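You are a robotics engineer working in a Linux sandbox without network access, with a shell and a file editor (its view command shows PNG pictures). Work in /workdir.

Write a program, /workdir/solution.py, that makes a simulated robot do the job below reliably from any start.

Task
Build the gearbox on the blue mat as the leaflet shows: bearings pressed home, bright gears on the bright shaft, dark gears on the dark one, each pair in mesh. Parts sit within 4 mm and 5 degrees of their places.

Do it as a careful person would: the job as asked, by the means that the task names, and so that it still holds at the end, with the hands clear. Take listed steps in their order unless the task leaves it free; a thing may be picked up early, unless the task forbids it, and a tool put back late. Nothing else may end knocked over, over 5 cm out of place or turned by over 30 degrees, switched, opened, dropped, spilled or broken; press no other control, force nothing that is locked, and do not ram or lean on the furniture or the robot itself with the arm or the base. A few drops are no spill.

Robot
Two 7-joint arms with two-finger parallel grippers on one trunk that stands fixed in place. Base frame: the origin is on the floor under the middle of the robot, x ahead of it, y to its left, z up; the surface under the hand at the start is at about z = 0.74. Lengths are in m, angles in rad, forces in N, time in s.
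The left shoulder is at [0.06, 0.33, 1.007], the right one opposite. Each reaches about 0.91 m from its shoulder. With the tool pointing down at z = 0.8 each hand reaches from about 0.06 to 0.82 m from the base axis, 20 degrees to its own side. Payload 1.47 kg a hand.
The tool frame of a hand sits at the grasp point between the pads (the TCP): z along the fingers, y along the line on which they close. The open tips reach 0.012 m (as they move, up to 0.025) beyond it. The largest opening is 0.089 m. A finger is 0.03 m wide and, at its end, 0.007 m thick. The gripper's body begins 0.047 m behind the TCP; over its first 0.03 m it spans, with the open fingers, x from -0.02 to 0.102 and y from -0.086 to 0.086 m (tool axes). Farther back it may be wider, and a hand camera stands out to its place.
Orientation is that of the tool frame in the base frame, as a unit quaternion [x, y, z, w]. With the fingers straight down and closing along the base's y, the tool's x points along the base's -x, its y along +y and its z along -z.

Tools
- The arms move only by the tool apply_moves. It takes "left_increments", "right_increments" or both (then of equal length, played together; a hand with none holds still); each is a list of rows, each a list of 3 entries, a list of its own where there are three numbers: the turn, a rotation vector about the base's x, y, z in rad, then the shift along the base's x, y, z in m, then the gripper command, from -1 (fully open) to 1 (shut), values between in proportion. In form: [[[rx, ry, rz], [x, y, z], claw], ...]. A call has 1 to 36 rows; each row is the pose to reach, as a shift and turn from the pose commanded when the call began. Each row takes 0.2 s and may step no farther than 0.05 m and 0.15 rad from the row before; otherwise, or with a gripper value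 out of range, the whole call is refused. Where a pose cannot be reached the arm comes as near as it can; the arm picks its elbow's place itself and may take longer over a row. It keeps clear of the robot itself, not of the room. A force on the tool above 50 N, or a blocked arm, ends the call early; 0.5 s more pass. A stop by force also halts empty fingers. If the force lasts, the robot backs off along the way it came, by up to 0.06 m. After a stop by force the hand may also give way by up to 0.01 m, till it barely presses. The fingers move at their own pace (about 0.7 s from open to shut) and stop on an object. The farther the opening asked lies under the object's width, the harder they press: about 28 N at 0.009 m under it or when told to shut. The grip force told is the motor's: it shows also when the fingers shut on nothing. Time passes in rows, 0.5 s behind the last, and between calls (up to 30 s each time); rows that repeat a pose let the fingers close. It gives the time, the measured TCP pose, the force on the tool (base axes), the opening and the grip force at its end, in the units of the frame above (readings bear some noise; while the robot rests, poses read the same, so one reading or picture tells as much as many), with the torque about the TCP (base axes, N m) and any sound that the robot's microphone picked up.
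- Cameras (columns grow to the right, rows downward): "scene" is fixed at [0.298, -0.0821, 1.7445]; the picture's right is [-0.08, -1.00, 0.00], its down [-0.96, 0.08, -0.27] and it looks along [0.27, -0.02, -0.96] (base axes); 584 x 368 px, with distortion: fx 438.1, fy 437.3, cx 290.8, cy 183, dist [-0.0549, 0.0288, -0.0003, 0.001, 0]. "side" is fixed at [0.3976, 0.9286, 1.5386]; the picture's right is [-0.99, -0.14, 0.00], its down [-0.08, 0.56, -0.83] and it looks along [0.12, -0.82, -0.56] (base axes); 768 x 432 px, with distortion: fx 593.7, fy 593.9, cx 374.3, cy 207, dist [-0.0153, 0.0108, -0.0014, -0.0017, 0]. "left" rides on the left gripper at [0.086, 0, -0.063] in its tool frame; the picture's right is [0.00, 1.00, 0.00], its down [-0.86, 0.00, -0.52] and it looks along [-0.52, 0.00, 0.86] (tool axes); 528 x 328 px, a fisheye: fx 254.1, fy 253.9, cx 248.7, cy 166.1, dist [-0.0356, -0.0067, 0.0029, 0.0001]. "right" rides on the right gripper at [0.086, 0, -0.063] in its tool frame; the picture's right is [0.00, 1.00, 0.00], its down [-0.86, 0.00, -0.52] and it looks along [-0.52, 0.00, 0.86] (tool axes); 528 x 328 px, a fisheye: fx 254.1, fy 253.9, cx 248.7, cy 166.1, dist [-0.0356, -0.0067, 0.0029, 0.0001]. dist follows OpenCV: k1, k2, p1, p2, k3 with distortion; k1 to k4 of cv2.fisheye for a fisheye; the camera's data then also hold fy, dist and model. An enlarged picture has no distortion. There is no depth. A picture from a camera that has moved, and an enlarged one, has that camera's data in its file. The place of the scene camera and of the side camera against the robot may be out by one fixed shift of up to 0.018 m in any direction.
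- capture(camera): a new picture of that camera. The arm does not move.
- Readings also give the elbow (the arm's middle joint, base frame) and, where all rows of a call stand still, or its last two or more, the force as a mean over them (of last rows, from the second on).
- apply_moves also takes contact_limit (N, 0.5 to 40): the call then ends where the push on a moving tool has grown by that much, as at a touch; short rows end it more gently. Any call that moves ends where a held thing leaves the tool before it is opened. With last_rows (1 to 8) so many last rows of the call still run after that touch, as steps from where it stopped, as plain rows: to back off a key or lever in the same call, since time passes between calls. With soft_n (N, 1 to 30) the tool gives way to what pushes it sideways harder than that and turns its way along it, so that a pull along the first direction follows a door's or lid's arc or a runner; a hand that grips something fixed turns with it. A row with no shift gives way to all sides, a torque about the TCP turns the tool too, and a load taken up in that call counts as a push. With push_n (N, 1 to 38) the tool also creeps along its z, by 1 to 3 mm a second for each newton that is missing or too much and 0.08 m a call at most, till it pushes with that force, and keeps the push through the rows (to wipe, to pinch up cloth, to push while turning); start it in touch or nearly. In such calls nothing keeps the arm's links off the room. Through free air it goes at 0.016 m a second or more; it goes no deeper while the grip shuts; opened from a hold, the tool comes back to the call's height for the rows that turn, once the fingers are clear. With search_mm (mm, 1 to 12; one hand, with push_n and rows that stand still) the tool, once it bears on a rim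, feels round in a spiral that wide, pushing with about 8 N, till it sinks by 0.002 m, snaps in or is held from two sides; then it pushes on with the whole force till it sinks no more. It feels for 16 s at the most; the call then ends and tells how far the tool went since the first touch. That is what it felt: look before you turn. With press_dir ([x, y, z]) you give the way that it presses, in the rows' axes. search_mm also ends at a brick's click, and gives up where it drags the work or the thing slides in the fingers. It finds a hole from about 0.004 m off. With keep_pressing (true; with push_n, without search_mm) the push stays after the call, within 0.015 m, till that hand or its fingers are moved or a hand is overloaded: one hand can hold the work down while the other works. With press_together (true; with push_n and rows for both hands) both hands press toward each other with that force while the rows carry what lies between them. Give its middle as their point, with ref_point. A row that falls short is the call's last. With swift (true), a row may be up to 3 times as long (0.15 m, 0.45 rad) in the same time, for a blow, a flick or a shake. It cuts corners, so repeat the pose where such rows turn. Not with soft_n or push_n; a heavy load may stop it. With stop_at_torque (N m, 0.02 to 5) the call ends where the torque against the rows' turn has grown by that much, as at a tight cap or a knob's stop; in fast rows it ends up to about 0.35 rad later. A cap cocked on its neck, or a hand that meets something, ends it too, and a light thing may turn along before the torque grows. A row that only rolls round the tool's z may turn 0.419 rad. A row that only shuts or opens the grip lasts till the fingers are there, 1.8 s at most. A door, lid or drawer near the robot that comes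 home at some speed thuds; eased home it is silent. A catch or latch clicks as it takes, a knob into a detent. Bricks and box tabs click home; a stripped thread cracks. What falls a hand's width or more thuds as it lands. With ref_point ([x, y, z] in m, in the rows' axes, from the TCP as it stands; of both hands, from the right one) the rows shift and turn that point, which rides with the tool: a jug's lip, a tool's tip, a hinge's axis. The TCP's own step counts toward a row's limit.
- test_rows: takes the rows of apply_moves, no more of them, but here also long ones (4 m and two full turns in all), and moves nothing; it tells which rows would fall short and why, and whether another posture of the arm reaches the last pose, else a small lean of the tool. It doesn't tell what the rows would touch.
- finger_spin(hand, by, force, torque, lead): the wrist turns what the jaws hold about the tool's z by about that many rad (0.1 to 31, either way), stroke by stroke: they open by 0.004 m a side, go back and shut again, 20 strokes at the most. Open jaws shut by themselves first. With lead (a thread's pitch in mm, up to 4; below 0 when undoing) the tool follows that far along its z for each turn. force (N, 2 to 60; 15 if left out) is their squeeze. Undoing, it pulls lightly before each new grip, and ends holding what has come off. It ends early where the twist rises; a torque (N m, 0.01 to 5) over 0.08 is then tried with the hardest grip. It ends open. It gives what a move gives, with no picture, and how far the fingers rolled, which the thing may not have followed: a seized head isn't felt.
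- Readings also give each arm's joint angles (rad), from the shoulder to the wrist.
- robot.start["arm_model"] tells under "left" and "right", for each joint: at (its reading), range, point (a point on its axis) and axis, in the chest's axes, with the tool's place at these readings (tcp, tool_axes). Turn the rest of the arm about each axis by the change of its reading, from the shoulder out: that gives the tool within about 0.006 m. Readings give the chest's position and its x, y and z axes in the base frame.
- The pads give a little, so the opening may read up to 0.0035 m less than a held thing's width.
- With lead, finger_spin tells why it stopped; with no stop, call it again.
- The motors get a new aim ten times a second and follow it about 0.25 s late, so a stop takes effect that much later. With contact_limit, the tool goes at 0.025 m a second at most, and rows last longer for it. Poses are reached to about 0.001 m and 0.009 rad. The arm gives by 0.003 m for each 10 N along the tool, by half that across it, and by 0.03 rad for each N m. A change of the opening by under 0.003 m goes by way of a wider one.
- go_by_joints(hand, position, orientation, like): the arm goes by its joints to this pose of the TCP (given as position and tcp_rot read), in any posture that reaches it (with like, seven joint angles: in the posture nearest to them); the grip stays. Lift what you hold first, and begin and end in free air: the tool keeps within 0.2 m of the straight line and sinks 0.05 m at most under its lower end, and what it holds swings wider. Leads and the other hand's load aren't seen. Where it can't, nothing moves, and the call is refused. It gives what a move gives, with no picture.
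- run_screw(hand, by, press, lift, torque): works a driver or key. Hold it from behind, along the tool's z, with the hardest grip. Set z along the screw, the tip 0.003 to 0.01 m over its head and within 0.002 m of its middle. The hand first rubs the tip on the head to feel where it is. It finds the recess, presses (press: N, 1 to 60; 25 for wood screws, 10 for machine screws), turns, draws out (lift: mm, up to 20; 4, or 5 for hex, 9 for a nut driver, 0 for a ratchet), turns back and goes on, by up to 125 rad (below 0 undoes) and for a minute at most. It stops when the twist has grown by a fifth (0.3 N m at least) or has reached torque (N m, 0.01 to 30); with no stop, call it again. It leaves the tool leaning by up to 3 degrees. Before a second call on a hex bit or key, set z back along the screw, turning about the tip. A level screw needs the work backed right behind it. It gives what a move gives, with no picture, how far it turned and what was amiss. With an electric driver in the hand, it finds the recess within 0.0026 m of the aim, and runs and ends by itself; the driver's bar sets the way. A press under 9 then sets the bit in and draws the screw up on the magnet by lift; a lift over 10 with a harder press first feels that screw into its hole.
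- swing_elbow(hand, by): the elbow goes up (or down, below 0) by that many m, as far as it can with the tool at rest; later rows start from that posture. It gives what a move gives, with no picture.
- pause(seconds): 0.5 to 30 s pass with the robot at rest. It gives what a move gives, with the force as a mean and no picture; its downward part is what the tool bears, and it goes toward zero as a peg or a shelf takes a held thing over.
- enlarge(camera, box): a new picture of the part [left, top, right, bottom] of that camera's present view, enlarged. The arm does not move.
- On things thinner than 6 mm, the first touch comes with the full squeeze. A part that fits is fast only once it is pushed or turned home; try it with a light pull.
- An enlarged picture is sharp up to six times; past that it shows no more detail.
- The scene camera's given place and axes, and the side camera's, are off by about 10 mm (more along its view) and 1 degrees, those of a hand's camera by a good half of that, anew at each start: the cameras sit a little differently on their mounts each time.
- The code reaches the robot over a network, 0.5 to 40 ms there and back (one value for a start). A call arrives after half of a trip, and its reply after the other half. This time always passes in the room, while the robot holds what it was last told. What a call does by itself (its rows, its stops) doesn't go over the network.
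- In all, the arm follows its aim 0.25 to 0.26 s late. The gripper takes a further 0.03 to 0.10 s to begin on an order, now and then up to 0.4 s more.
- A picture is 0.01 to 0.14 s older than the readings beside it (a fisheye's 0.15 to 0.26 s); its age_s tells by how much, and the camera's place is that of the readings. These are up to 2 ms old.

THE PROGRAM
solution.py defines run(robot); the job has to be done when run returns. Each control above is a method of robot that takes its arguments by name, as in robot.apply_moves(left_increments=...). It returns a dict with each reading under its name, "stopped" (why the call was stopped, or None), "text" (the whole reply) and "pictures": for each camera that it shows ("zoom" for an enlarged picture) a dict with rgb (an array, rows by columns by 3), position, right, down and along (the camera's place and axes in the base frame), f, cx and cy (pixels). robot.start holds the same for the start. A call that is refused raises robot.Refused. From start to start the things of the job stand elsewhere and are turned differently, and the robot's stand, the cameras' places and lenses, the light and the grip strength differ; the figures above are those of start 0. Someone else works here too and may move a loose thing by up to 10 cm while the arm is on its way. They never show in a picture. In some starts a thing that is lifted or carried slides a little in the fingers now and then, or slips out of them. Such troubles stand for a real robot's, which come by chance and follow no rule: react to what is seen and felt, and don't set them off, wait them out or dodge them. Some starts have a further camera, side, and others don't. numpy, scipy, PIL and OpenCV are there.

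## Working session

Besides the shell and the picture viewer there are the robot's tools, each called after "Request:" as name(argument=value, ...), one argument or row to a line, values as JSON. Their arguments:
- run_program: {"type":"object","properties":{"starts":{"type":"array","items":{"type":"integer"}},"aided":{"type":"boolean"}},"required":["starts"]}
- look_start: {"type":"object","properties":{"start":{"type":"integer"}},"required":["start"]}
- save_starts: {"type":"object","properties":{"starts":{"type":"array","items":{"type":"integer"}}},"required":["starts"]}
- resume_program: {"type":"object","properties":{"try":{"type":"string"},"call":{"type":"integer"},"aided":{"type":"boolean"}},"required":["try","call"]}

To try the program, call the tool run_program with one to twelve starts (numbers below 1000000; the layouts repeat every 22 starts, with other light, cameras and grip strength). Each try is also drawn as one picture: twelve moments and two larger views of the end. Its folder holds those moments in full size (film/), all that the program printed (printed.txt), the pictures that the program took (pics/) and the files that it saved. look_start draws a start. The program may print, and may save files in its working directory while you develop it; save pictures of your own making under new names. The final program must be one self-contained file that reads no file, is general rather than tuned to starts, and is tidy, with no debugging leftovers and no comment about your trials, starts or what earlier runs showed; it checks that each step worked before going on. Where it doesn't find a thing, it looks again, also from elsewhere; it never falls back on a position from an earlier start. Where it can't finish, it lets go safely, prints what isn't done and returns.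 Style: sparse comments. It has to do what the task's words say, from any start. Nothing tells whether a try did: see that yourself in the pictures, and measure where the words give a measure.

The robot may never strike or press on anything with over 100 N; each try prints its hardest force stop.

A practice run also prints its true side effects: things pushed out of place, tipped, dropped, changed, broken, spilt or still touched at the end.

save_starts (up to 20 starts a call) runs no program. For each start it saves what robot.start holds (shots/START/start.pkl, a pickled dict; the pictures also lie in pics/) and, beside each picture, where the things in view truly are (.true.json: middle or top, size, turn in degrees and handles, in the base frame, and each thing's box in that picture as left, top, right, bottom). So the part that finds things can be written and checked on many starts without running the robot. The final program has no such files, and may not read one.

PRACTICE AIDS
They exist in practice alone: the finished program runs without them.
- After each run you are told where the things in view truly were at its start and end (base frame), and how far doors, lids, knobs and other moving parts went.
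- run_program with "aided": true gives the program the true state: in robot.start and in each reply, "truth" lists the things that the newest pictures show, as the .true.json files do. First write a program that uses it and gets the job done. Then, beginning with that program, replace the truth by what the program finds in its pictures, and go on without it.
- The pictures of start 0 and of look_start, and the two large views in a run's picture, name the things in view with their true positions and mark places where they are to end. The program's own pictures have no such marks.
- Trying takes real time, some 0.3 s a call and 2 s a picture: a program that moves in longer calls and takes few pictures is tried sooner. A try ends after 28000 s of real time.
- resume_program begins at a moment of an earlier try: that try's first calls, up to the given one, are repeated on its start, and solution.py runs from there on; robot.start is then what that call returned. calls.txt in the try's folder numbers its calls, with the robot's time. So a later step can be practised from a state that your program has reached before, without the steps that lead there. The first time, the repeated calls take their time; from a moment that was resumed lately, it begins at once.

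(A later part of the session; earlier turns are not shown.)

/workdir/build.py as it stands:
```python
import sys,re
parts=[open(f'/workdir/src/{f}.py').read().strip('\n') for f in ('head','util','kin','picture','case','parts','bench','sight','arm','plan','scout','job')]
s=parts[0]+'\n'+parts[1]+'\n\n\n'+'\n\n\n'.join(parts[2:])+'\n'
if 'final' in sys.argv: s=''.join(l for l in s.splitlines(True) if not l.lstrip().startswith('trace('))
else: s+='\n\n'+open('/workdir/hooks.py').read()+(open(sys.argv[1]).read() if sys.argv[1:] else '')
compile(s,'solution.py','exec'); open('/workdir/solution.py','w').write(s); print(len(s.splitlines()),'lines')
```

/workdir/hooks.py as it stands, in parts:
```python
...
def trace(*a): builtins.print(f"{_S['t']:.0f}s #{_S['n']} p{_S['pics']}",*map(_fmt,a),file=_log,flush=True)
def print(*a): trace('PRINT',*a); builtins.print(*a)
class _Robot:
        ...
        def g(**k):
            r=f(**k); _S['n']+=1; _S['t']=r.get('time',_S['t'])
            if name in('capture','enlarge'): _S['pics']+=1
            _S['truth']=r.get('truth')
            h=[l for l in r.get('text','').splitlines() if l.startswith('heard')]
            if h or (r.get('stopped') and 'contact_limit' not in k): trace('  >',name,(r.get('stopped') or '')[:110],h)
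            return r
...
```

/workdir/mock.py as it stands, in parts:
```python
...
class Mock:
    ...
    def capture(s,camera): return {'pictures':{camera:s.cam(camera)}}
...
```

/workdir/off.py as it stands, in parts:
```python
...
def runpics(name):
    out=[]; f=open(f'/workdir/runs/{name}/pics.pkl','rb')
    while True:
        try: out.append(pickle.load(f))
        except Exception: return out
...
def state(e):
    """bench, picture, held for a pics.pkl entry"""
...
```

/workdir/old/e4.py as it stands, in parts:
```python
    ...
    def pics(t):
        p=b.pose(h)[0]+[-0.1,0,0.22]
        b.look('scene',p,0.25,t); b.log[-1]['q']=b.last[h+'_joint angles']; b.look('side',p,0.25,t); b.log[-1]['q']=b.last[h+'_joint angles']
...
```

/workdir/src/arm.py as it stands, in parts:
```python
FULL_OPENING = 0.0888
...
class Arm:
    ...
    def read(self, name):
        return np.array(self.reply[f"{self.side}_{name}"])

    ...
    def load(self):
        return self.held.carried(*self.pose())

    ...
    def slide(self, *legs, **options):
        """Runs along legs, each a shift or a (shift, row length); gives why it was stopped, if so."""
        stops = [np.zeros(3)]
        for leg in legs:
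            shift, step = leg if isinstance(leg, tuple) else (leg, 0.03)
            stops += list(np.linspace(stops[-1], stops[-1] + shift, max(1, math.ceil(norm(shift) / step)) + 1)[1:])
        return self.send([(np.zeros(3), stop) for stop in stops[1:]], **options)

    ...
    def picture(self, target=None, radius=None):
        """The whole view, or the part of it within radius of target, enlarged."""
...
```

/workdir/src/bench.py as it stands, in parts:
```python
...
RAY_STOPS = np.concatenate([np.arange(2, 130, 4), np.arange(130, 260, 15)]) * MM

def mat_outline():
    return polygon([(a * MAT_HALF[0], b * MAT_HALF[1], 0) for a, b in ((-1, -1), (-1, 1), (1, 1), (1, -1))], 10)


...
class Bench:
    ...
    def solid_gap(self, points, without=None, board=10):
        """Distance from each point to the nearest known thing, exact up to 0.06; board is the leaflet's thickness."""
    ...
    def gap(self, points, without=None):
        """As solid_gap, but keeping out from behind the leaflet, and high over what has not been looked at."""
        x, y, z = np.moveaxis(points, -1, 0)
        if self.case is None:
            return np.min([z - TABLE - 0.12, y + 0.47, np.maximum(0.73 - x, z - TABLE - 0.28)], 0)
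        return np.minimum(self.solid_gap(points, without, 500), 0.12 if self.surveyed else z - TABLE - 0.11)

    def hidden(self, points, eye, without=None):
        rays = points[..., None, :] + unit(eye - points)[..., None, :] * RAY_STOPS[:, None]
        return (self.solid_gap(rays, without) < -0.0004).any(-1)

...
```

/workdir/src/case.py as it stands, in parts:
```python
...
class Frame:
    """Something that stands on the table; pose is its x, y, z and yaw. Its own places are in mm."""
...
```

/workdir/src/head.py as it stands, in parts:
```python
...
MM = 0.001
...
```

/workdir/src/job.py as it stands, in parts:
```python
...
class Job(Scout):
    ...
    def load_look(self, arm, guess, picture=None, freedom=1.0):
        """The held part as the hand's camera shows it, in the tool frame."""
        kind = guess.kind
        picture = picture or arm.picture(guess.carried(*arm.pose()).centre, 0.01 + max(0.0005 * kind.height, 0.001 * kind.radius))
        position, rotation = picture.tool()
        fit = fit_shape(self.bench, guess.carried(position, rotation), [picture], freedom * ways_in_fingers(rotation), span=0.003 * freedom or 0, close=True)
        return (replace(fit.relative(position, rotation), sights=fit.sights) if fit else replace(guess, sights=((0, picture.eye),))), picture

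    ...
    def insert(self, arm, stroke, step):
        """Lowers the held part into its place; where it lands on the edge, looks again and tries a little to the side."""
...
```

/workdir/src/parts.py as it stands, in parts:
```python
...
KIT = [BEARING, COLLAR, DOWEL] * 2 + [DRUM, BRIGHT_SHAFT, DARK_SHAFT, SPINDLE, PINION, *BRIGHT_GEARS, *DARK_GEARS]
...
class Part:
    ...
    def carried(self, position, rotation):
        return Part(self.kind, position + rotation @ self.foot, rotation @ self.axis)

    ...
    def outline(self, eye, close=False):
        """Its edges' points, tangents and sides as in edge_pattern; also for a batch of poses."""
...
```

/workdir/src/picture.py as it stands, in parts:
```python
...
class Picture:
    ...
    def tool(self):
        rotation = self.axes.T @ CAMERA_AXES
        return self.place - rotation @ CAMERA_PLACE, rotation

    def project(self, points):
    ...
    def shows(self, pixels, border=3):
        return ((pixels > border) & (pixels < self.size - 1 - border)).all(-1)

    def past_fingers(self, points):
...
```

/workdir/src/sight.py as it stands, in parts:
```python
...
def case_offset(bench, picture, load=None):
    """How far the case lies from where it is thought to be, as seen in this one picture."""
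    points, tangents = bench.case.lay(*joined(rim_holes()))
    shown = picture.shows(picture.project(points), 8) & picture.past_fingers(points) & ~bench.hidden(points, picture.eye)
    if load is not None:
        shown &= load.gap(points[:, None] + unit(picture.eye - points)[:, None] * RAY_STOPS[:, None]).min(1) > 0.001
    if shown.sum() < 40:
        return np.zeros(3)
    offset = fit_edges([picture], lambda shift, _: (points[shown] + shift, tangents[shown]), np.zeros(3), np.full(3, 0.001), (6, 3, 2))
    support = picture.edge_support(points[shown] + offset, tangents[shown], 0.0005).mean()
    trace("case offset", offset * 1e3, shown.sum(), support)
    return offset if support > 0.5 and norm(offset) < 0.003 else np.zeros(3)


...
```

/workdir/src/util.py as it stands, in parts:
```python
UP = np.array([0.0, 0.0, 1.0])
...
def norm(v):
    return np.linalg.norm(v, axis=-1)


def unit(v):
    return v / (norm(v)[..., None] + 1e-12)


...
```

```bash
cd /workdir && grep -v " loose \| joints \|case offset" runs/024_start15/log.txt | cut -c1-200 | sed -n '122,400p'
```

```text
441s #237 p83 plan byellow@[463.7 101.9 746.5] s0.76x4 right c0.0 [c0.0 yaw5.76 p-0.00 o44 d0.0] [c0.0 yaw5.50 p-0.00 o38 d0.0] held[ 0.  0. 27.] p0.00 out[0. 0.] to [654. -79. 798.] t0.00
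446s #240 p84 hover byellow@[463.8 101.7 746.5] s0.81x1 [ 0.15 -0.11  0.  ]
450s #242 p84 gripped 33.50 33.80 [ 0.3 -0.1 -0.6] [ 0.82  0.66 -0.01  1.71  0.    0.78 -1.8 ]
450s #243 p85   truth bright yellow-ringed gear [ 0.88 -0.78  0.29] tilt 1
450s #243 p85 held [ 0.55  0.   -0.24] look 0.69 [-0.8   0.01  0.15] 0.18
454s #246 p86   truth bright yellow-ringed gear [-0.21 -1.04  0.18] tilt 1
454s #246 p86 load 0.69 0.66 0.67 [ 0.15 -0.01 -0.08] 0.03
456s #248 p87   truth bright yellow-ringed gear [-0.09 -0.02  0.65] tilt 1
461s #249 p87 lowered False 0.00 [0.85 0.28 0.  ] [ 0.72 -1.84  1.56]
464s #252 p88 above byellow@[653.7 -79.2 803. ] s0.60x1 [ 0.12 -0.15 -0.52]
464s #252 p88 STEP dark yellow gear 0
467s #254 p89 plan dyellow@[584.9 201.8 746.5] s0.93x2 right c0.9 [c0.6 yaw0.52 p0.25 o62 d0.0] [c0.3 yaw1.31 p0.25 o56 d0.0] held[ 1.  0. 26.] p0.25 out[0. 0.] to [ 654. -119.  798.] t0.00
475s #257 p90 hover dyellow@[585.5 202.2 746.5] s0.91x1 [0.61 0.37 0.  ]
478s #258 p90 short [-0.81  1.82  1.14] [ 0.84  1.05 -0.05  1.1  -0.04  0.75 -2.82]
480s #260 p90 gripped 51.50 51.80 [ 0.4 -0.3  0.9] [ 0.84  1.05 -0.05  1.09 -0.05  0.76 -2.81]
480s #261 p91   truth dark yellow-ringed gear [ 0.9  -0.9   0.39] tilt 0
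480s #261 p91 held [0.24 0.   0.02] look 0.89 [-0.27  0.03 -0.42] 0.09
483s #263 p91   > go_by_joints stopped (right hand): the held thing left the tool; the commanded pose is now the measured one []
483s #263 p91 PRINT The dark yellow gear: the right arm was stopped on its way: stopped (right hand): the held thing left the tool; the commanded pose is now the measured one.
483s #264 p91 STEP dark yellow gear 1
483s #264 p91 search 0 1.00 ['dark yellow gear'] 0
489s #268 p93 plan dyellow@[582.  199.5 746.5] s0.95x2 right c1.0 [c0.9 yaw1.05 p0.12 o62 d0.0] [c0.1 yaw1.31 p0.12 o56 d0.0] held[ 0.  0. 25.] p0.12 out[0. 0.] to [ 654. -119.  798.] t0.00
498s #271 p94 hover dyellow@[582.2 199.7 746.5] s0.84x1 [0.2  0.29 0.  ]
502s #273 p94 gripped 51.90 51.80 [0.3 0.2 0.3] [ 0.79  1.19 -0.01  0.78  0.05  1.05  2.85]
502s #274 p95   truth dark yellow-ringed gear [ 1.01 -1.    0.26] tilt 1
502s #274 p95 held [ 0.22  0.   -0.18] look 0.85 [-0.71 -0.11 -0.16] 0.07
507s #278 p96   truth dark yellow-ringed gear [ 1.18 -0.58  0.14] tilt 1
507s #278 p96 load 0.85 0.84 0.85 [-0.01 -0.02  0.08] 0.12
509s #280 p97   truth dark yellow-ringed gear [ 1.34 -0.2   0.62] tilt 1
513s #281 p97 lowered False 0.00 [-0.1   0.3   1.93] [-0.11 -0.91 -0.38]
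516s #284 p98 above dyellow@[ 653.7 -118.9  803.3] s0.80x1 [-0.14 -0.08 -0.22]
516s #284 p98 STEP bright green gear 0
523s #287 p99 plan bgreen@[737.7 254.6 746.5] s0.73x3 left c3.3 [c0.1 yaw1.83 p0.12 o49 d0.0] [c0.1 yaw1.83 p0.12 o44 d0.0] held[ 0.  0. 27.] p0.12 out[0. 0.] to [518. -20. 741.] t0.00
528s #291 p100 hover bgreen@[736.7 254.3 746.5] s0.75x1 [-1.01 -0.25  0.  ]
532s #293 p100 gripped 38.60 39.20 [ 0.4 -0.1  0.2] [ 0.05  1.04  0.17  1.04 -0.28  1.14 -1.03]
532s #294 p101   truth bright green-ringed gear [0.46 1.29 0.02] tilt 0
532s #294 p101 held [ 0.51  0.   -0.51] look 0.67 [0.04 0.09 0.17] 0.03
536s #298 p102   truth bright green-ringed gear [0.07 1.29 1.06] tilt 0
536s #298 p102 load 0.67 0.70 0.69 [ 0.01  0.01 -0.06] -0.00
541s #299 p102 lowered True 2.30 [-0.42  0.02 -0.86] [-0.81  0.48 -0.09]
543s #301 p102 STEP bright green gear 1
548s #304 p103 plan bgreen@[517.5 -19.4 746.5] s0.58x3 right c0.0 [c0.0 yaw3.80 p-0.00 o49 d0.0] [c0.0 yaw3.93 p-0.00 o44 d0.0] held[ 0.  0. 27.] p0.00 out[0. 0.] to [654. -79. 810.] t0.00
553s #307 p104 hover bgreen@[517.2 -19.7 746.5] s0.82x1 [-0.24 -0.28  0.  ]
556s #308 p104 short [-0.66  2.3   0.01] [ 0.57  0.55  0.02  1.9  -0.01  0.69 -0.05]
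558s #310 p104 gripped 39.00 39.20 [ 1.6 -0.2  0.1] [ 0.58  0.56  0.02  1.9  -0.01  0.69 -0.05]
558s #311 p105   truth bright green-ringed gear [-0.69  0.13  0.58] tilt 1
558s #311 p105 held [-0.92  0.    0.05] look 0.77 [-0.1  0.  -0.1] 0.31
562s #315 p106   truth bright green-ringed gear [1.   0.68 0.38] tilt 1
562s #315 p106 load 0.77 0.75 0.75 [-0.02 -0.01  0.06] -0.05
564s #317 p107   truth bright green-ringed gear [0.19 0.52 0.61] tilt 1
569s #318 p107 lowered False 0.00 [ 0.07 -0.49  0.2 ] [-0.52 -1.91  0.48]
571s #321 p108 above bgreen@[653.6 -79.5 816.1] s0.67x1 [-0.06 -0.5   0.62]
571s #321 p108 STEP dark green gear 0
574s #323 p109 plan dgreen@[688.8  54.6 746.5] s0.81x6 right c0.8 [c0.6 yaw4.19 p-0.12 o56 d0.0] [c0.1 yaw4.32 p-0.12 o51 d0.0] held[-0.  0. 26.] p-0.12 out[ 0. 12.] to [ 654. -119.  810.] t0.00
579s #326 p110 hover dgreen@[689.   54.2 746.5] s0.82x1 [ 0.14 -0.4   0.  ]
583s #328 p110 gripped 46.40 46.40 [-0.2  0.1 -0.6] [ 0.47  1.15  0.12  0.86 -0.06  1.03 -0.5 ]
583s #329 p111   truth dark green-ringed gear [0.35 0.05 1.18] tilt 0
583s #329 p111 held [0.53 0.   0.67] look 0.87 [-0.51  0.08  0.15] -0.20
588s #333 p112   truth dark green-ringed gear [0.08 0.04 0.02] tilt 1
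588s #333 p112 load 0.87 0.77 0.78 [ 0.07 -0.03 -0.07] -0.01
590s #335 p113   truth dark green-ringed gear [0.36 0.4  0.75] tilt 1
594s #336 p113 lowered False 0.00 [-0.73  0.68  1.12] [-0.22 -0.36  0.09]
597s #339 p114 above dgreen@[ 654.  -118.5  815.1] s0.72x1 [ 0.11  0.28 -0.43]
597s #339 p114 STEP bright blue gear 0
600s #341 p115 plan bblue@[569.3 109.6 746.5] s0.84x8 right c0.0 [c0.0 yaw4.19 p-0.00 o55 d0.0] [c0.0 yaw4.19 p-0.00 o49 d0.0] held[ 0.  0. 26.] p0.00 out[0. 0.] to [654. -79. 822.] t0.00
605s #344 p116 hover bblue@[569.1 109.5 746.5] s0.83x1 [-0.2  -0.13  0.  ]
609s #346 p116 gripped 44.80 44.60 [-0.2  0.6  0.1] [ 0.7   0.94  0.02  1.21 -0.02  0.99 -0.33]
609s #347 p117   truth bright blue-ringed gear [0.56 0.78 1.28] tilt 1
609s #347 p117 held [ 0.56 -0.    0.76] look 0.75 [-0.32 -0.12 -0.3 ] 0.19
613s #350 p118   truth bright blue-ringed gear [0.01 0.48 0.55] tilt 1
613s #350 p118 load 0.75 0.76 0.77 [-0.21 -0.    0.21] -0.09
614s #352 p119   truth bright blue-ringed gear [-0.38  0.94  0.79] tilt 1
618s #353 p119 lowered False 0.00 [0.18 0.71 1.6 ] [-1.17 -1.4   0.24]
621s #356 p120 above bblue@[653.1 -79.3 828.4] s0.74x1 [-0.49 -0.27  0.83]
621s #356 p120 STEP dark blue gear 0
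626s #359 p121 plan dblue@[747.  169.6 746.5] s0.93x4 left c3.3 [c0.3 yaw1.83 p-0.00 o51 d0.0] [c0.0 yaw1.83 p-0.00 o46 d0.0] held[ 0.  0. 26.] p0.00 out[0. 0.] to [518. -20. 741.] t0.00
631s #362 p122 hover dblue@[747.1 171.1 746.5] s0.84x1 [0.1  1.48 0.  ]
635s #364 p122 gripped 40.80 41.00 [ 0.3 -0.2  0.2] [ 0.22  1.11  0.02  0.91 -0.02  1.12 -1.08]
635s #365 p123   truth dark blue-ringed gear [ 1.16  1.29 -0.36] tilt 0
635s #365 p123 held [ 0.39  0.   -0.89] look 0.80 [0.08 0.21 0.37] -0.32
639s #369 p124   truth dark blue-ringed gear [0.2  0.18 0.19] tilt 0
639s #369 p124 load 0.80 0.79 0.78 [ 0.11  0.03 -0.13] -0.16
644s #370 p124 lowered True 1.84 [ 0.45 -1.33  0.  ] [-0.71  0.71  0.22]
646s #372 p124 STEP dark blue gear 1
651s #375 p125 plan dblue@[517.8 -19.9 746.5] s0.64x3 right c0.1 [c0.0 yaw3.80 p-0.00 o51 d0.0] [c0.1 yaw4.58 p-0.00 o46 d0.0] held[ 0.  0. 26.] p0.00 out[0. 0.] to [ 654. -119.  822.] t0.00
656s #378 p126 hover dblue@[517.5 -20.1 746.5] s0.83x1 [-0.29 -0.13  0.  ]
660s #380 p126 gripped 40.70 41.00 [-0.5  0.7 -0.5] [ 0.58  0.56  0.02  1.9  -0.01  0.69 -0.05]
660s #381 p127   truth dark blue-ringed gear [0.01 0.23 0.16] tilt 1
660s #381 p127 held [-0.43 -0.   -0.37] look 0.89 [-0.3   0.15 -0.33] 0.04
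665s #385 p128   truth dark blue-ringed gear [-0.47 -0.05  0.15] tilt 1
665s #385 p128 load 0.89 0.86 0.87 [-0.06 -0.05  0.08] -0.06
667s #387 p129   truth dark blue-ringed gear [-0.27  0.68 -0.24] tilt 1
670s #388 p129 lowered False 0.00 [-0.36 -0.46  1.2 ] [ 0.36 -1.04  0.31]
673s #391 p130 above dblue@[ 654.2 -118.4  827.8] s0.73x1 [0.32 0.41 0.24]
673s #391 p130 STEP collar 0
676s #393 p131 plan collar@[ 583.3 -193.6  745. ] s0.95x5 right c0.0 [c0.0 yaw6.15 p-0.00 o32 d0.0] [c0.0 yaw6.15 p-0.00 o26 d0.0] held[ 0.  0. 28.] p0.00 out[0. 0.] to [654. -79. 834.] t0.00
681s #397 p132 hover collar@[ 584.  -193.9  745. ] s0.96x1 [ 0.71 -0.26  0.  ]
685s #399 p132 gripped 21.90 22.00 [ 0.2 -0.4  0. ] [ 0.2   0.52  0.05  1.95 -0.04  0.68 -2.73]
685s #400 p133   truth bronze thrust collar [-0.62 -0.61  0.92] tilt 0
685s #400 p133 held [-0.6   0.    0.89] look 0.75 [ 0.99 -0.01 -1.33] -0.02
690s #404 p134   truth bronze thrust collar [ 0.73 -0.78  0.47] tilt 0
690s #404 p134 load 0.75 0.46 0.71 [-0.15  0.    0.45] -0.20
690s #404 p134 replanned [c0.0 yaw6.15 p-0.01 o26 d0.0] collar@[653.6 -79.  838. ]
691s #406 p135   truth bronze thrust collar [ 0.86 -1.02  0.14] tilt 0
691s #406 p135 load 0.71 0.71 0.71 [ 0.05 -0.   -0.04] 0.04
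692s #408 p136   truth bronze thrust collar [ 0.25 -1.03  0.04] tilt 0
696s #409 p136 lowered False 0.00 [-0.86  0.41  0.39] [-0.54 -1.12  0.34]
698s #412 p137 above collar@[653.4 -79.2 837.5] s0.79x1 [-0.19 -0.17 -0.57]
698s #412 p137 STEP collar 0
700s #414 p138 plan collar@[ 508.2 -118.2  745. ] s0.95x7 right c0.0 [c0.0 yaw6.15 p-0.00 o32 d0.0] [c0.0 yaw6.15 p-0.00 o26 d0.0] held[ 0.  0. 28.] p0.00 out[0. 0.] to [ 654. -119.  834.] t0.00
704s #417 p139 hover collar@[ 509.2 -118.4  745. ] s0.96x1 [ 0.96 -0.17  0.  ]
707s #418 p139 short [ 0.88  0.12 -2.12] [ 0.41  0.4   0.02  2.14 -0.01  0.6  -2.56]
708s #420 p139 gripped 22.00 22.00 [ 0.6 -0.6  0. ] [ 0.41  0.41  0.02  2.14 -0.01  0.59 -2.56]
708s #421 p140   truth bronze thrust collar [ 0.41 -0.42 -0.65] tilt 0
708s #421 p140 held [ 0.18  0.   -0.68] look 0.72 [ 0.98 -0.01 -1.06] 0.14
712s #424 p141   truth bronze thrust collar [-0.03 -1.09  1.05] tilt 0
712s #424 p141 load 0.72 0.72 0.70 [-0.01 -0.01  0.08] -0.12
714s #426 p142   truth bronze thrust collar [ 0.5  -0.65  0.52] tilt 0
717s #427 p142 lowered False 0.00 [-1.22 -0.85  0.2 ] [ 0.55 -0.24  0.69]
720s #430 p143 above collar@[ 653.7 -118.6  838.3] s0.70x1 [-0.17  0.22  0.23]
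720s #430 p143 STEP shift drum 0
727s #432 p144 plan shiftdrum@[ 626.4 -313.   782.5] s0.62x3 right c0.3 [c0.2 yaw5.76 p0.12 o42 d0.0] [c0.1 yaw6.02 p0.12 o36 d0.0] held[ 6.  0. 76.] p0.12 out[0. 0.] to [704. -94. 763.] t0.00
736s #435 p145 hover shiftdrum@[ 626.6 -313.1  782.5] s0.58x1 [ 0.18 -0.07  0.  ]
740s #437 p145 gripped 32.00 32.00 [-0.3 -0.5 -0.4] [ 0.17  0.44 -0.13  1.94 -0.01  0.66 -2.55]
740s #438 p146   truth shift drum [-0.8  -0.24  1.85] tilt 0
740s #438 p146 held [-0.01  0.    1.23] look 0.63 [ 0.53  0.03 -0.62] 0.04
744s #441 p147   truth shift drum [ 0.06 -0.42  0.9 ] tilt 0
744s #441 p147 load 0.63 0.62 0.62 [ 0.17 -0.03 -0.27] -0.17
749s #443 p148   truth shift drum [ 0.29 -0.86  1.28] tilt 0
752s #444 p148 lowered False 0.00 [-0.92  1.79 -0.39] [-0.36 -1.42  0.87]
755s #447 p149 above shiftdrum@[703.7 -94.  805.1] s0.59x1 [-0.15 -0.15  0.58]
755s #447 p149 STEP dowel 0
757s #449 p150 plan dowel@[ 692.1 -217.7  750.5] s0.68x8 right c0.1 [c0.1 yaw1.57 p-0.00 o20 d0.0] [c0.0 yaw1.83 p-0.00 o14 d0.0] held[ 0.  0. 36.] p0.00 out[0. 0.] to [612. -55. 786.] t0.00
765s #452 p151 hover dowel@[ 692.2 -217.5  750.5] s0.77x1 [0.08 0.24 0.  ]
768s #453 p151 short [-1.5  -0.29  1.36] [ 0.18  0.82 -0.01  1.41  0.01  0.92  1.74]
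770s #455 p151 gripped 9.50 10.00 [0.3 0.4 0.6] [ 0.18  0.81 -0.01  1.42  0.01  0.91  1.74]
770s #456 p152   truth hollow dowel [ 2.65 -0.05  1.11] tilt 1
770s #456 p152 held [1.14 0.   0.58] look 0.60 [ 0.82 -0.1  -2.03] -0.15
774s #460 p153   truth hollow dowel [1.04 0.16 0.36] tilt 1
774s #460 p153 load 0.60 0.55 0.58 [-0.41  0.03  0.53] 0.08
778s #462 p154   truth hollow dowel [0.91 0.7  0.35] tilt 1
781s #463 p154 lowered True 8.23 [-0.11 -0.75  0.7 ] [-0.75 -1.22 -0.24]
782s #465 p155   truth hollow dowel [ 1.04 -0.15  0.55] tilt 1
782s #465 p155 load 0.60 0.53 0.59 [-0.56  0.02  0.7 ] 0.04
782s #466 p156   truth hollow dowel [ 1.04 -0.16  0.45] tilt 1
784s #467 p156 lowered True 10.45 [-0.41 -0.42 -0.7 ] [ 0.4   0.81 -1.09]
784s #469 p157   truth hollow dowel [0.43 0.17 0.25] tilt 1
784s #469 p157 load 0.60 0.57 0.59 [-0.5   0.05  0.59] -0.00
784s #470 p158   truth hollow dowel [0.44 0.18 0.16] tilt 1
788s #471 p158 lowered True 0.34 [0.16 0.56 0.4 ] [ 1.01 -1.29  0.02]
791s #474 p159 above dowel@[612.5 -55.5 796.7] s0.60x1 [ 0.04 -0.33  1.14]
791s #474 p159 STEP dowel 0
793s #476 p160 plan dowel@[ 680.  -268.6  750.5] s0.63x7 right c0.0 [c0.0 yaw1.83 p-0.00 o20 d0.0] [c0.0 yaw1.83 p-0.00 o14 d0.0] held[ 0.  0. 36.] p0.00 out[0. 0.] to [ 709. -179.  786.] t0.00
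797s #479 p161 hover dowel@[ 679.9 -267.6  750.5] s0.68x1 [-0.08  1.04  0.  ]
800s #480 p161 short [0.61 0.51 1.86] [ 0.11  0.74 -0.02  1.54  0.01  0.86  1.41]
802s #482 p161 gripped 10.10 10.00 [ 0.  -0.5  0.2] [ 0.11  0.74 -0.02  1.53  0.01  0.87  1.41]
802s #483 p162   truth hollow dowel [ 2.38 -0.63  1.63] tilt 1
802s #483 p162 held [0.74 0.   1.1 ] look 0.51 [ 1.15  0.08 -1.23] -0.19
805s #486 p163   truth hollow dowel [ 1.77 -0.32  0.53] tilt 1
805s #486 p163 load 0.51 0.49 0.49 [-0.16 -0.01  0.2 ] 0.11
810s #488 p164   truth hollow dowel [ 2.02 -0.56  0.02] tilt 1
812s #489 p164 lowered True 9.04 [-0.5  -0.44  0.1 ] [1.56 0.24 0.4 ]
812s #491 p165   truth hollow dowel [ 1.63 -0.12  0.54] tilt 1
812s #491 p165 load 0.51 0.55 0.55 [ 0.06 -0.05 -0.03] -0.18
812s #492 p166   truth hollow dowel [ 1.63 -0.12  0.54] tilt 1
815s #493 p166 lowered True 9.96 [ 0.59 -0.26 -0.8 ] [ 0.26 -0.48 -0.62]
816s #495 p167   truth hollow dowel [ 2.38 -0.21  0.64] tilt 1
816s #495 p167 load 0.51 0.54 0.55 [ 0.12 -0.05 -0.09] 0.07
816s #496 p168   truth hollow dowel [ 2.38 -0.21  0.64] tilt 1
818s #497 p168 lowered True 10.02 [ 0.08 -0.7   0.1 ] [ 0.25 -0.58 -0.48]
819s #499 p169   truth hollow dowel [ 1.64 -0.23  0.23] tilt 1
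819s #499 p169 load 0.51 0.52 0.56 [-0.02 -0.06  0.07] 0.05
819s #500 p170   truth hollow dowel [ 1.64 -0.23  0.33] tilt 1
822s #501 p170 lowered True 9.20 [-1.14  0.01 -0.3 ] [0.97 0.13 0.03]
822s #503 p171   truth hollow dowel [ 1.62 -0.4   0.56] tilt 1
822s #503 p171 load 0.51 0.55 0.48 [ 2.56 -0.08 -2.06] 1.78
822s #504 p172   truth hollow dowel [ 1.62 -0.4   0.46] tilt 1
825s #505 p172 lowered True 9.23 [-1.18 -0.62 -0.6 ] [-0.16 -0.4   0.1 ]
826s #507 p173   truth hollow dowel [ 1.58 -0.44  0.32] tilt 0
826s #507 p173 load 0.51 0.55 0.59 [ 0.01 -0.1   0.03] 0.06
826s #508 p174   truth hollow dowel [ 1.58 -0.44  0.32] tilt 0
828s #509 p174 lowered True 8.93 [-0.24 -0.27  0.5 ] [ 0.16 -0.66  0.31]
829s #511 p175   truth hollow dowel [1.89 0.05 0.54] tilt 0
829s #511 p175 load 0.51 0.55 0.60 [ 4.39 -0.16 -3.54] 3.19
829s #512 p176   truth hollow dowel [1.89 0.06 0.54] tilt 0
831s #513 p176 lowered True 10.04 [ 0.42 -0.41 -0.1 ] [ 1.35 -0.78 -0.71]
832s #515 p177   truth hollow dowel [1.86 0.56 0.64] tilt 0
832s #515 p177 load 0.51 0.54 0.60 [-0.06 -0.1   0.08] 0.11
832s #516 p178   truth hollow dowel [1.86 0.56 0.64] tilt 0
835s #517 p178 lowered True 9.81 [ 0.34 -0.12  0.2 ] [ 1.76 -0.58 -0.48]
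836s #519 p179   truth hollow dowel [1.75 0.14 0.22] tilt 0
836s #519 p179 load 0.51 0.53 0.53 [ 1.22 -0.16 -0.93] 1.18
836s #520 p180   truth hollow dowel [1.72 0.24 0.12] tilt 0
838s #521 p180 lowered True 9.39 [-0.55 -0.25 -0.2 ] [ 0.15 -0.57  0.04]
839s #523 p181   truth hollow dowel [1.82 0.35 0.25] tilt 0
839s #523 p181 load 0.51 0.54 0.59 [-0.   -0.11  0.  ] 0.06
839s #524 p182   truth hollow dowel [1.92 0.38 0.35] tilt 0
842s #525 p182 lowered True 9.32 [-0.1   0.39 -1.6 ] [0.15 0.51 0.22]
842s #527 p183   truth hollow dowel [1.78 0.05 0.42] tilt 0
842s #527 p183 load 0.51 0.57 0.60 [ 0.15 -0.09 -0.18] 0.06
842s #528 p184   truth hollow dowel [1.75 0.15 0.42] tilt 0
845s #529 p184 lowered True 9.01 [-0.16 -0.56  0.2 ] [ 0.23 -0.67  0.32]
846s #531 p185   truth hollow dowel [1.65 0.5  0.32] tilt 0
846s #531 p185 load 0.51 0.55 0.60 [ 0.08 -0.09 -0.14] 0.05
846s #532 p186   truth hollow dowel [1.64 0.51 0.32] tilt 0
848s #533 p186 lowered True 9.80 [ 0.56  0.25 -1.1 ] [-0.04 -0.66 -0.47]
849s #535 p187   truth hollow dowel [1.91 0.4  0.24] tilt 0
849s #535 p187 load 0.51 0.51 0.56 [ 0.09 -0.08 -0.17] -0.02
849s #536 p188   truth hollow dowel [ 2.17 -0.57  0.24] tilt 0
852s #537 p188 lowered True 9.41 [ 0.17 -0.26 -0.6 ] [ 0.13 -0.29 -0.08]
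852s #539 p189   truth hollow dowel [2.38 0.21 0.35] tilt 0
852s #539 p189 load 0.51 0.55 0.60 [ 0.09 -0.08 -0.17] 0.05
852s #540 p190   truth hollow dowel [2.36 0.3  0.35] tilt 0
855s #541 p190 lowered True 9.03 [ 0.15 -0.17 -0.7 ] [ 0.34 -0.89  0.1 ]
855s #543 p191   truth hollow dowel [ 1.61 -0.01  0.65] tilt 0
855s #543 p191 load 0.51 0.51 0.58 [-0.06 -0.09 -0.03] -0.03
858s #546 p192   truth hollow dowel [ 1.93 -0.05  0.45] tilt 0
858s #546 p192 load 0.51 0.59 0.61 [-0.14 -0.07  0.09] 0.16
862s #548 p193   truth hollow dowel [ 2.08 -0.35  0.63] tilt 0
865s #549 p193 lowered True 9.47 [ 0.37 -0.21 -0.5 ] [ 0.37  0.13 -0.13]
866s #551 p194   truth hollow dowel [ 1.82 -0.48  0.73] tilt 0
866s #551 p194 load 0.51 0.55 0.62 [ 0.21 -0.08 -0.33] -0.06
866s #552 p195   truth hollow dowel [ 1.82 -0.48  0.73] tilt 0
868s #553 p195 lowered True 9.78 [-1.39  0.56  0.6 ] [ 0.37 -0.57 -0.34]
869s #555 p196   truth hollow dowel [ 2.16 -0.15  0.54] tilt 0
869s #555 p196 load 0.51 0.53 0.60 [ 0.11 -0.1  -0.22] 0.06
869s #556 p197   truth hollow dowel [ 2.16 -0.14  0.44] tilt 0
871s #557 p197 lowered True 9.41 [ 0.1  -0.39 -0.4 ] [ 0.03 -0.68 -0.17]
872s #559 p198   truth hollow dowel [2.31 0.41 0.33] tilt 0
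872s #559 p198 load 0.51 0.52 0.60 [ 0.17 -0.09 -0.3 ] 0.09
872s #560 p199   truth hollow dowel [2.14 0.42 0.63] tilt 0
875s #561 p199 lowered True 9.51 [ 0.5   0.44 -0.2 ] [-0.17 -0.68  0.03]
876s #563 p200   truth hollow dowel [1.14 0.12 0.5 ] tilt 0
876s #563 p200 load 0.60 0.59 0.60 [-0.07 -0.01  0.06] 0.05
876s #564 p201   truth hollow dowel [1.15 0.14 0.51] tilt 0
878s #565 p201 lowered True 9.48 [-0.28 -0.9  -0.4 ] [ 0.14 -0.46  0.05]
879s #567 p202   truth hollow dowel [1.76 0.3  0.44] tilt 0
879s #567 p202 load 0.60 0.59 0.60 [-0.1  -0.03  0.1 ] 0.07
879s #568 p203   truth hollow dowel [1.74 0.39 0.44] tilt 0
881s #569 p203 lowered True 9.50 [ 0.47 -1.01 -0.1 ] [0.94 0.52 0.14]
882s #571 p204   truth hollow dowel [ 2.13 -0.26  0.55] tilt 0
882s #571 p204 load 0.60 0.62 0.63 [-0.08 -0.    0.06] 0.04
882s #572 p205   truth hollow dowel [ 2.12 -0.25  0.55] tilt 0
885s #573 p205 lowered True 9.31 [ 0.07  0.54 -0.5 ] [ 0.16 -0.78  0.12]
885s #575 p206   truth hollow dowel [ 1.35 -0.44  0.45] tilt 0
885s #575 p206 load 0.60 0.59 0.60 [-0.06  0.    0.02] -0.01
885s #576 p207   truth hollow dowel [ 1.32 -0.33  0.44] tilt 0
888s #577 p207 lowered True 9.43 [-0.14 -0.24 -0.3 ] [ 0.24 -0.69  0.2 ]
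889s #579 p208   truth hollow dowel [1.91 0.41 0.72] tilt 0
889s #579 p208 load 0.60 0.56 0.56 [-0.16 -0.02  0.13] -0.09
889s #580 p209   truth hollow dowel [1.91 0.42 0.62] tilt 0
892s #581 p209 lowered True 0.32 [ 1.   -0.25  0.  ] [ 0.65 -0.77  0.11]
895s #584 p210 above dowel@[ 709.3 -179.5  797.1] s0.58x1 [-0.06 -0.25  1.57]
895s #584 p210 PRINT The gearbox is built.
898s #585 p210 END real 1292.09 cpu 142.59
```

```bash
cd /workdir && sed -n '484,492p' runs/024_start15/calls.txt | cut -c1-200; ls runs/024_start15; du -sh runs/024_start15; df -h /workdir | tail -1; cat tmp/drop.py | head -30; cat off.py; cat tmp/v.py; grep "#5[68] \|#6[0-4] " runs/024_start15/log.txt | cut -c1-900
```

```text
484 804.0 s apply_moves
485 805.3 s go_by_joints
486 805.6 s enlarge
487 809.6 s apply_moves
488 809.9 s enlarge
489 811.8 s apply_moves
490 812.5 s apply_moves
491 812.9 s enlarge
492 813.0 s enlarge
calls.txt
film
film.png
log.txt
pics
pics.pkl
printed.txt
solution.py
139M	runs/024_start15
/dev/vda        252G  2.8G   79G   4% /

def run(robot):
    job=Job(_Robot(robot)); job.failures=[]
    try:
        job.find_bench()
        for picture in job.recent: job.observe(picture)
        job.search(job.wanted(),None,12); job.bench.surveyed=True
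        job.bench.loose=[g for g in job.bench.loose if g.sure and g.upright]
        order=[2,3,4,16,17,18,0,1,14,15,5,8]; used=[]
        for k in order:
            st=STEPS[k]; trace('STEP',st.kind.name)
            try:
                parts=[g for g in job.bench.loose if g.kind==st.kind and g.sure]
                if not parts: continue
                part=parts[0]; plan=job.plan(part,st)
                if plan is None or plan.arm is job.left: continue
                arm=plan.arm
                try: job.pick(part,plan)
                except Trouble as t:
                    trace('TROUBLE',t)
                    if arm.held is None: continue
                spot=at_height(arm.load().foot,TABLE+0.012); arm.set_opening(plan.pick.opening); arm.held=None; arm.slide(np.zeros(3),np.zeros(3),np.zeros(3),np.zeros(3))
                arm.slide(0.03*UP); arm.set_opening(0.0); eyes=[]; n0=_S['pics']
                for _ in range(2):
                    p=arm.view(spot,0.14,0.3,eyes)
                    if p: eyes.append(p.eye)
                T=_S['truth'] or []; T=T.get('things',T) if isinstance(T,dict) else T
                word=st.kind.name.replace(' gear','-').split()[-1] if 'shaft' not in st.kind.name else st.kind.name
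                T=[t for t in T if word in t['name'] and (not st.kind.teeth or 'bright' in t['name'])]
                t=min(T,key=lambda t:norm(t['centre']-spot)) if T else None
import pickle,sys,glob,json
from PIL import Image
ns=globals()
for f in ('head','util','kin','picture','case','parts','bench','sight','arm','plan','scout','job'):
    try: exec(compile(open(f'/workdir/src/{f}.py').read(),f'src/{f}.py','exec'),ns)
    except FileNotFoundError: pass
np.set_printoptions(precision=2,suppress=True,linewidth=200,legacy='1.25')
from dev import grid
def load(n,run='016'):
    L=pickle.load(open(f'/workdir/runs/{run}_start{n}/log.pkl','rb')); M={'right':Camera(),'left':Camera()}; out={}
    for e in L: out.setdefault((e['arm'],e['tag']),[]).append(Picture(e,M[e['arm']]))
    return out,M
def cal(n):
    P,M=load(n); c=pickle.load(open(f'/workdir/tmp/cal{n}.pkl','rb')); M['right'].mount=c[0]; M['left'].mount=c[1]; case=Frame(c[2]-[0,0,.054,0])
    fl=case.lay(*circle(np.array([35,-48,FLOOR]),12))[0]
    for a in M: M[a].grey=np.median(np.concatenate([e.sample(e.smooth,e.project(fl)) for e in P[a,'case']]),0)
    return P,case
def bench_for(n,B=None):
    P,c=cal(n); B=B or Bench(); B.set_case(c); B.rack=Frame(pickle.load(open(f'/workdir/tmp/rack{n}.pkl','rb'))); B.loose=[]; B.fitted=[]; return P,B
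def rgbplan(p,middle,span,step):
    px=p.project(square_grid(np.array(middle),span,step)); return (np.clip(p.sample(p.smooth,px)**2,0,255)*p.shows(px)[...,None]).astype(np.uint8)
def draw(p,pts,im=None,col=(255,0,255)):
    im=p.rgb.copy() if im is None else im
    for q in p.project(pts):
        if p.shows(q,1): im[int(round(q[1])),int(round(q[0]))]=col
    return im
def truth(n):
    T={}
    for f in glob.glob(f'/workdir/shots/{n%22}/pics/*.true.json'):
        for t in json.load(open(f))['things']: T[t['name'],tuple(np.round(t['centre'],2))]=t
    return list(T.values())
STARTS=(0,1,9,14,15,29)
def short(g): return g.kind.name.replace('bright','b').replace('dark','d').replace(' gear','').replace(' ','')+('' if g.upright else '~')
def crop(B,p,part,txt,half=None,n=180,known=None):
    q=p.project(part.centre); s=(half or max(part.kind.height*0.6,part.kind.radius*1.5))*MM*p.focus[0]/norm(p.eye-part.centre); h=n//2; k=h/s
    im=cv2.warpAffine(p.rgb,np.array([[k,0,h-k*q[0]],[0,k,h-k*q[1]]]),(n,n),flags=cv2.INTER_CUBIC)
    sh=seen_outline(B,part,p,known); pts=vis(part,p) if sh is None else sh[0]
    for u in (p.project(pts)-q)*k+h:
        if (0<u).all() and (u<n-1).all(): im[int(round(u[1])),int(round(u[0]))]=(255,0,255)
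    cv2.putText(im,txt,(2,12),0,0.4,(255,255,0)); return im
KIND={k.name:k for k in KIT}
def runpics(name):
    out=[]; f=open(f'/workdir/runs/{name}/pics.pkl','rb')
    while True:
        try: out.append(pickle.load(f))
        except Exception: return out
_B=None
def state(e):
    """bench, picture, held for a pics.pkl entry"""
    global _B
    _B=_B or Bench(); B=_B
    B.case,B.mat,B.leaflet,B.rack=[None if f is None else Frame(f) for f in e['frames']]
    mk=lambda t: Part(KIND[t[0]],t[1],t[2],t[3])
    B.loose=[mk(t) for t in e['loose']]; B.fitted=[mk(t) for t in e['fitted']]; B.surveyed=True
    c=Camera(); c.mount,c.grey=e['mount'],e['grey']
    p=Picture(dict(e,rgb=cv2.imdecode(e['jpg'],1)),c,e['opening'])
    return B,p,(mk(e['held']) if e['held'] else None)
def vis(g,p):
    a,_,s=g.outline(p.eye); return a[s>=0]
def things(e):
    T=e.get('truth') or []; return T.get('things',T) if isinstance(T,dict) else T
def trace(*a): pass
import sys; sys.path.insert(0,'/workdir')
from off import *
E=runpics(sys.argv[1]); ims=[]
for i in map(int,sys.argv[2:]):
    B,p,h=state(E[i-1]); im=p.rgb.copy()
    if h: im=draw(p,vis(h.carried(*p.tool()),p),im)
    for g in B.loose: im=draw(p,vis(g,p),im,(0,255,255))
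    im=cv2.resize(im,None,fx=560/im.shape[1],fy=560/im.shape[1],interpolation=cv2.INTER_AREA); cv2.putText(im,f'p{i}',(4,16),0,0.6,(255,255,0)); ims.append(im)
grid(ims,3)
130s #56 p23 examined bearing~@[800.5 -58.8 752.2]ax[ 0.93 -0.35  0.14] s0.37x2 -> bearing~@[800.  -59.  752.2]ax[ 0.93 -0.34  0.14] s0.25x3 bearing~@[798.  -58.6 753.5]ax[-0.93  0.37  0.03] s0.35x3
137s #58 p24 loose collar(582,-193)0.94 collar(508,-119)0.90 dowel(692,-219)0.63 bred(573,-61)0.46 dgreen(688,55)0.78 dowel(678,-268)0.53 kickpinion(478,17)0.85 bblue(569,110)0.79 spindle(755,-426)0.66 bshaft(789,-205)0.66 dshaft(787,-250)0.63 shiftdrum(625,-312)0.63 bearing(506,-378)0.77 dyellow(585,202)0.91 dred(438,207)0.76 byellow(463,101)0.64 dblue(746,169)0.95 bgreen(736,254)0.71 bearing~(798,-59)0.35
137s #58 p24 plan bearing@[ 505.7 -378.2  745.5] s0.77x2 right c1.4 [c0.6 yaw0.52 p-0.00 o38 d0.0] [c0.8 yaw5.10 p-0.00 o32 d3.0] held[ 4.  0. 30.] p0.00 out[0. 0.] to [654. -79. 773.] t0.00
155s #61 p25 hover bearing@[ 506.  -378.2  745.5] s0.76x1 [ 0.33 -0.05  0.  ]
155s #61 p25 joints [-0.01 -0.01  0.01  0.   -0.01 -0.01  0.01] [ 0.86  0.52 -0.95  2.28  0.7   0.68  2.01]
159s #63 p25 gripped 27.70 28.00 [0.2 0.  0.3] [ 0.86  0.52 -0.95  2.27  0.69  0.68  2.02]
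159s #64 p26 held [-0.54  0.    0.89] look 0.00 [ 0.54  0.   -0.89] 0.05
```

```bash
cd /workdir && cat > tmp/q.py <<'E'
import sys; sys.path.insert(0,'/workdir')
from off import *
E=runpics('024_start15')
B,p,h=state(E[25]); g=h.carried(*p.tool())
pts,t,s=g.outline(p.eye,True); 
print(g.centre,p.eye,(s>=0).sum(),((s>=0)&p.shows(p.project(pts))).sum(),((s>=0)&p.past_fingers(pts)).sum(),((s>=0)&~B.hidden(pts,p.eye)).sum())
for i in (17,40): 
    B,p,h=state(E[i]); g=h.carried(*p.tool()); pts,t,s=g.outline(p.eye,True); print((s>=0).sum(),((s>=0)&p.shows(p.project(pts))).sum(),((s>=0)&p.past_fingers(pts)).sum(),((s>=0)&~B.hidden(pts,p.eye)).sum())
E
timeout 100 python tmp/q.py; timeout 100 python tmp/v.py 024_start15 26 35 36 162 165 166
```

```text
[ 0.51 -0.38  0.75] [ 0.44 -0.42  0.83] 128 128 128 50
128 128 128 128
128 128 128 128
```

View /workdir/tmp/m.png

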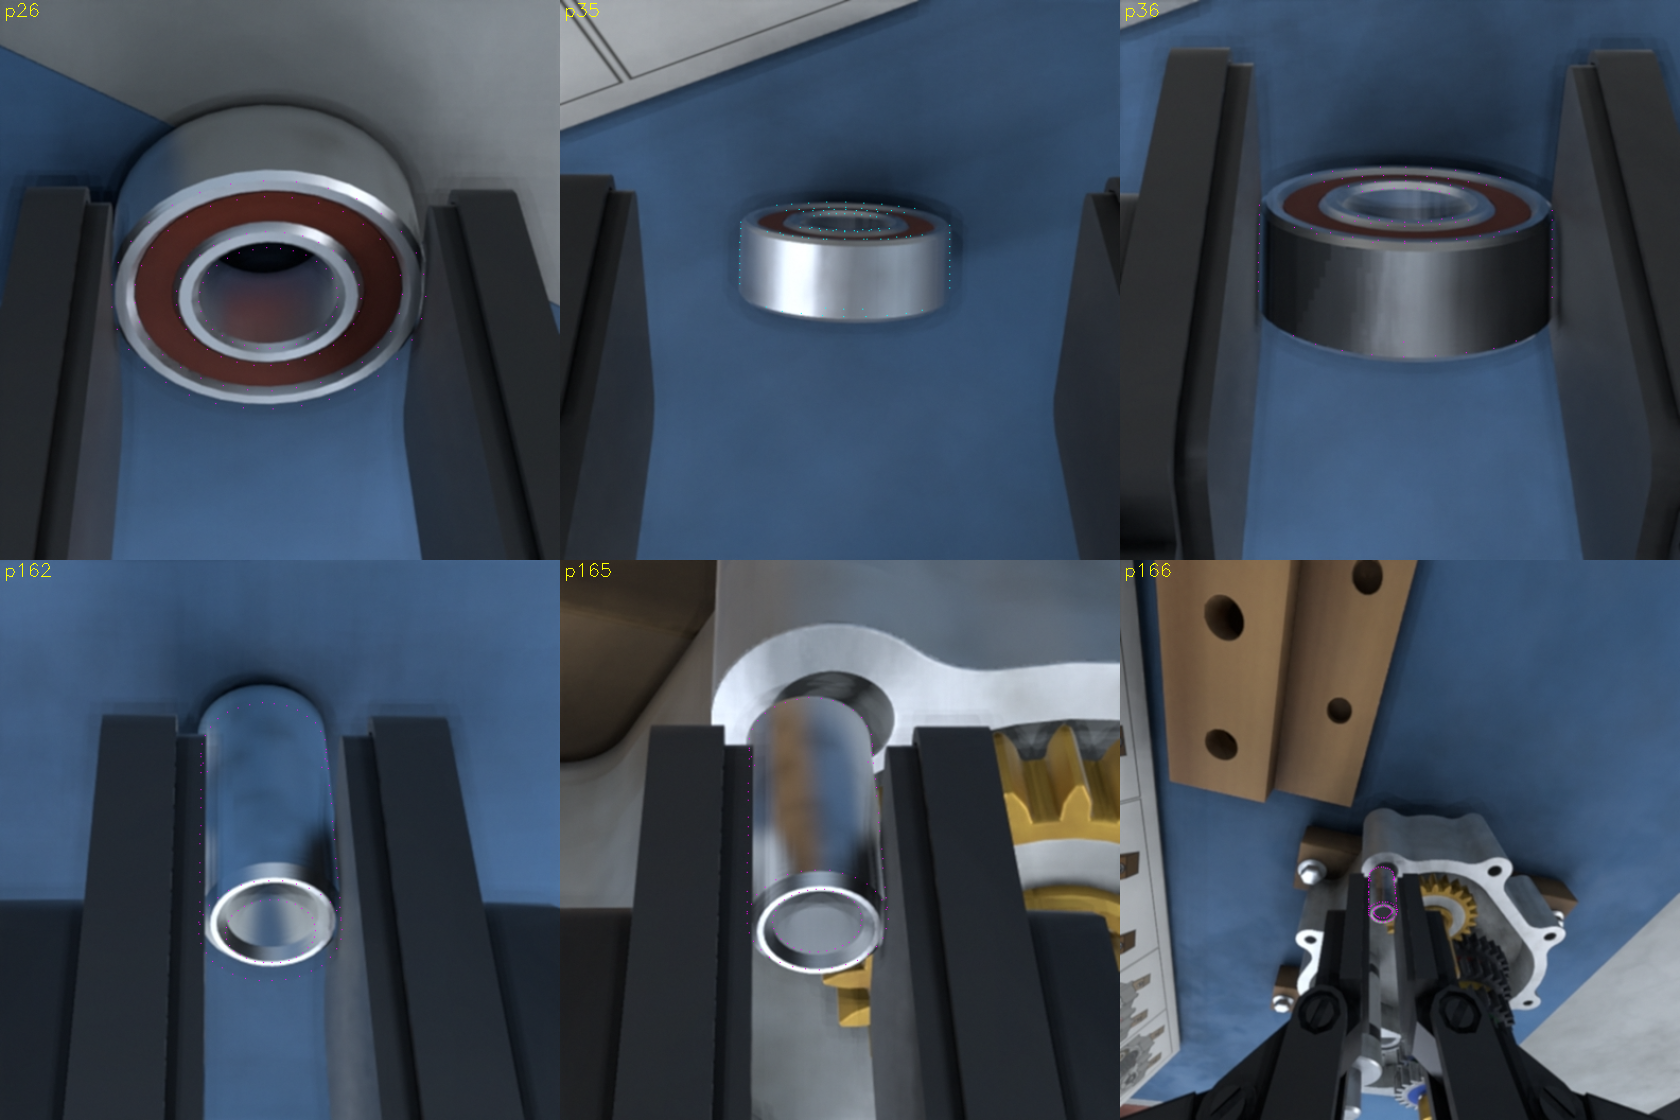

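```bash
cd /workdir && cat >> hooks.py <<'E'
def restore(robot,name,p,cls=None):
    """dev: a Job in the state of picture p of an earlier run"""
    f=open(f'/workdir/runs/{name}/pics.pkl','rb'); E=[pickle.load(f) for _ in range(p)]; e=E[-1]; K={k.name:k for k in KIT}
    st=pickle.load(open(f'/workdir/shots/{int(name.split("start")[1])%22}/start.pkl','rb'))
    r=_Robot(robot); r.start=dict(robot.start); r.start.setdefault('arm_model',st['arm_model'])
    for k in('chest position','chest axes'): r.start.setdefault(k,st[k])
    r.start['pictures']={s:robot.capture(camera=s)['pictures'][s] for s in('left','right')}
    job=(cls or Job)(r); b=job.bench; mk=lambda t:Part(K[t[0]],t[1],t[2],t[3])
    b.case,b.mat,b.leaflet,b.rack=[Frame(x) for x in e['frames']]; b.loose=[mk(t) for t in e['loose']]; b.fitted=[mk(t) for t in e['fitted']]; b.surveyed=True
    for arm in(job.right,job.left):
        own=[x for x in E if x['arm']==arm.side]
        if own: arm.camera.mount,arm.camera.grey,arm.calibrated=own[-1]['mount'],own[-1]['grey'],True
        arm.opening=min(float(arm.read('grip_width')),FULL_OPENING)
    arm=getattr(job,e['arm'])
    if e['held']:
        arm.held=mk(e['held']); arm.width=2*arm.held.kind.holds[0][0]*MM; arm.opening=max(arm.width-0.01,0)
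        arm.held_look=job.load_look(arm,arm.held)[0]
    job.todo=job.todo[len(b.fitted):]; job.wanted=[s.kind for s in job.todo]; job.left.parked=True
    return job
E
cat > tmp/x1.py <<'E'

def run(robot):
  try:
    job=restore(robot,'024_start15',164); arm=job.right; rng=np.random.default_rng(0)
    def pic(tag):
        p=arm.picture(arm.load().foot,0.005); trace('S',tag,arm.bias*1e3,Rotation.from_matrix(arm.skew).as_rotvec()*1e3,(arm.read('position')-arm.position)*1e3,arm.position*1e3)
    pic('start')
    for k in range(4): arm.slide(np.zeros(3)); pic('still')
    for k in range(3):
        for d in ((0,0,1),(0,0,1),(0,0,-1),(0,0,-1)): arm.slide(np.array(d)*MM); pic(d)
    for k in range(2):
        for d in ((.5,0,0),(.5,0,0),(-.5,0,0),(-.5,0,0),(0,.5,0),(0,.5,0),(0,-.5,0),(0,-.5,0)): arm.slide(np.array(d)*MM); pic(d)
    for k in range(4):
        arm.slide(0.004*UP); pic('up4'); arm.slide((-0.004*UP,0.001),contact_limit=3); pic('down4 slow')
  except Exception: trace('EXC',traceback.format_exc())
E
python - <<'E'
import re
s=open('/workdir/src/bench.py').read()
s=s.replace("""        rays = points[..., None, :] + unit(eye - points)[..., None, :] * RAY_STOPS[:, None]
        return (self.solid_gap(rays, without) < -0.0004).any(-1)""","""        return (self.solid_gap(sight_lines(points, eye), without) < -0.0004).any(-1)""")
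s=s.replace("""def mat_outline():""","""def sight_lines(points, eye):
    way = (eye - points)[..., None, :]
    return points[..., None, :] + way * np.minimum(RAY_STOPS / norm(way), 1)[..., None]


def mat_outline():""")
open('/workdir/src/bench.py','w').write(s)
s=open('/workdir/src/sight.py').read()
s=s.replace("load.gap(points[:, None] + unit(picture.eye - points)[:, None] * RAY_STOPS[:, None]).min(1)","load.gap(sight_lines(points, picture.eye)).min(1)")
open('/workdir/src/sight.py','w').write(s)
E
python build.py tmp/x1.py; timeout 100 python tmp/q.py
```

```text
2205 lines
[ 0.51 -0.38  0.75] [ 0.44 -0.42  0.83] 128 128 128 128
128 128 128 128
128 128 128 128
```

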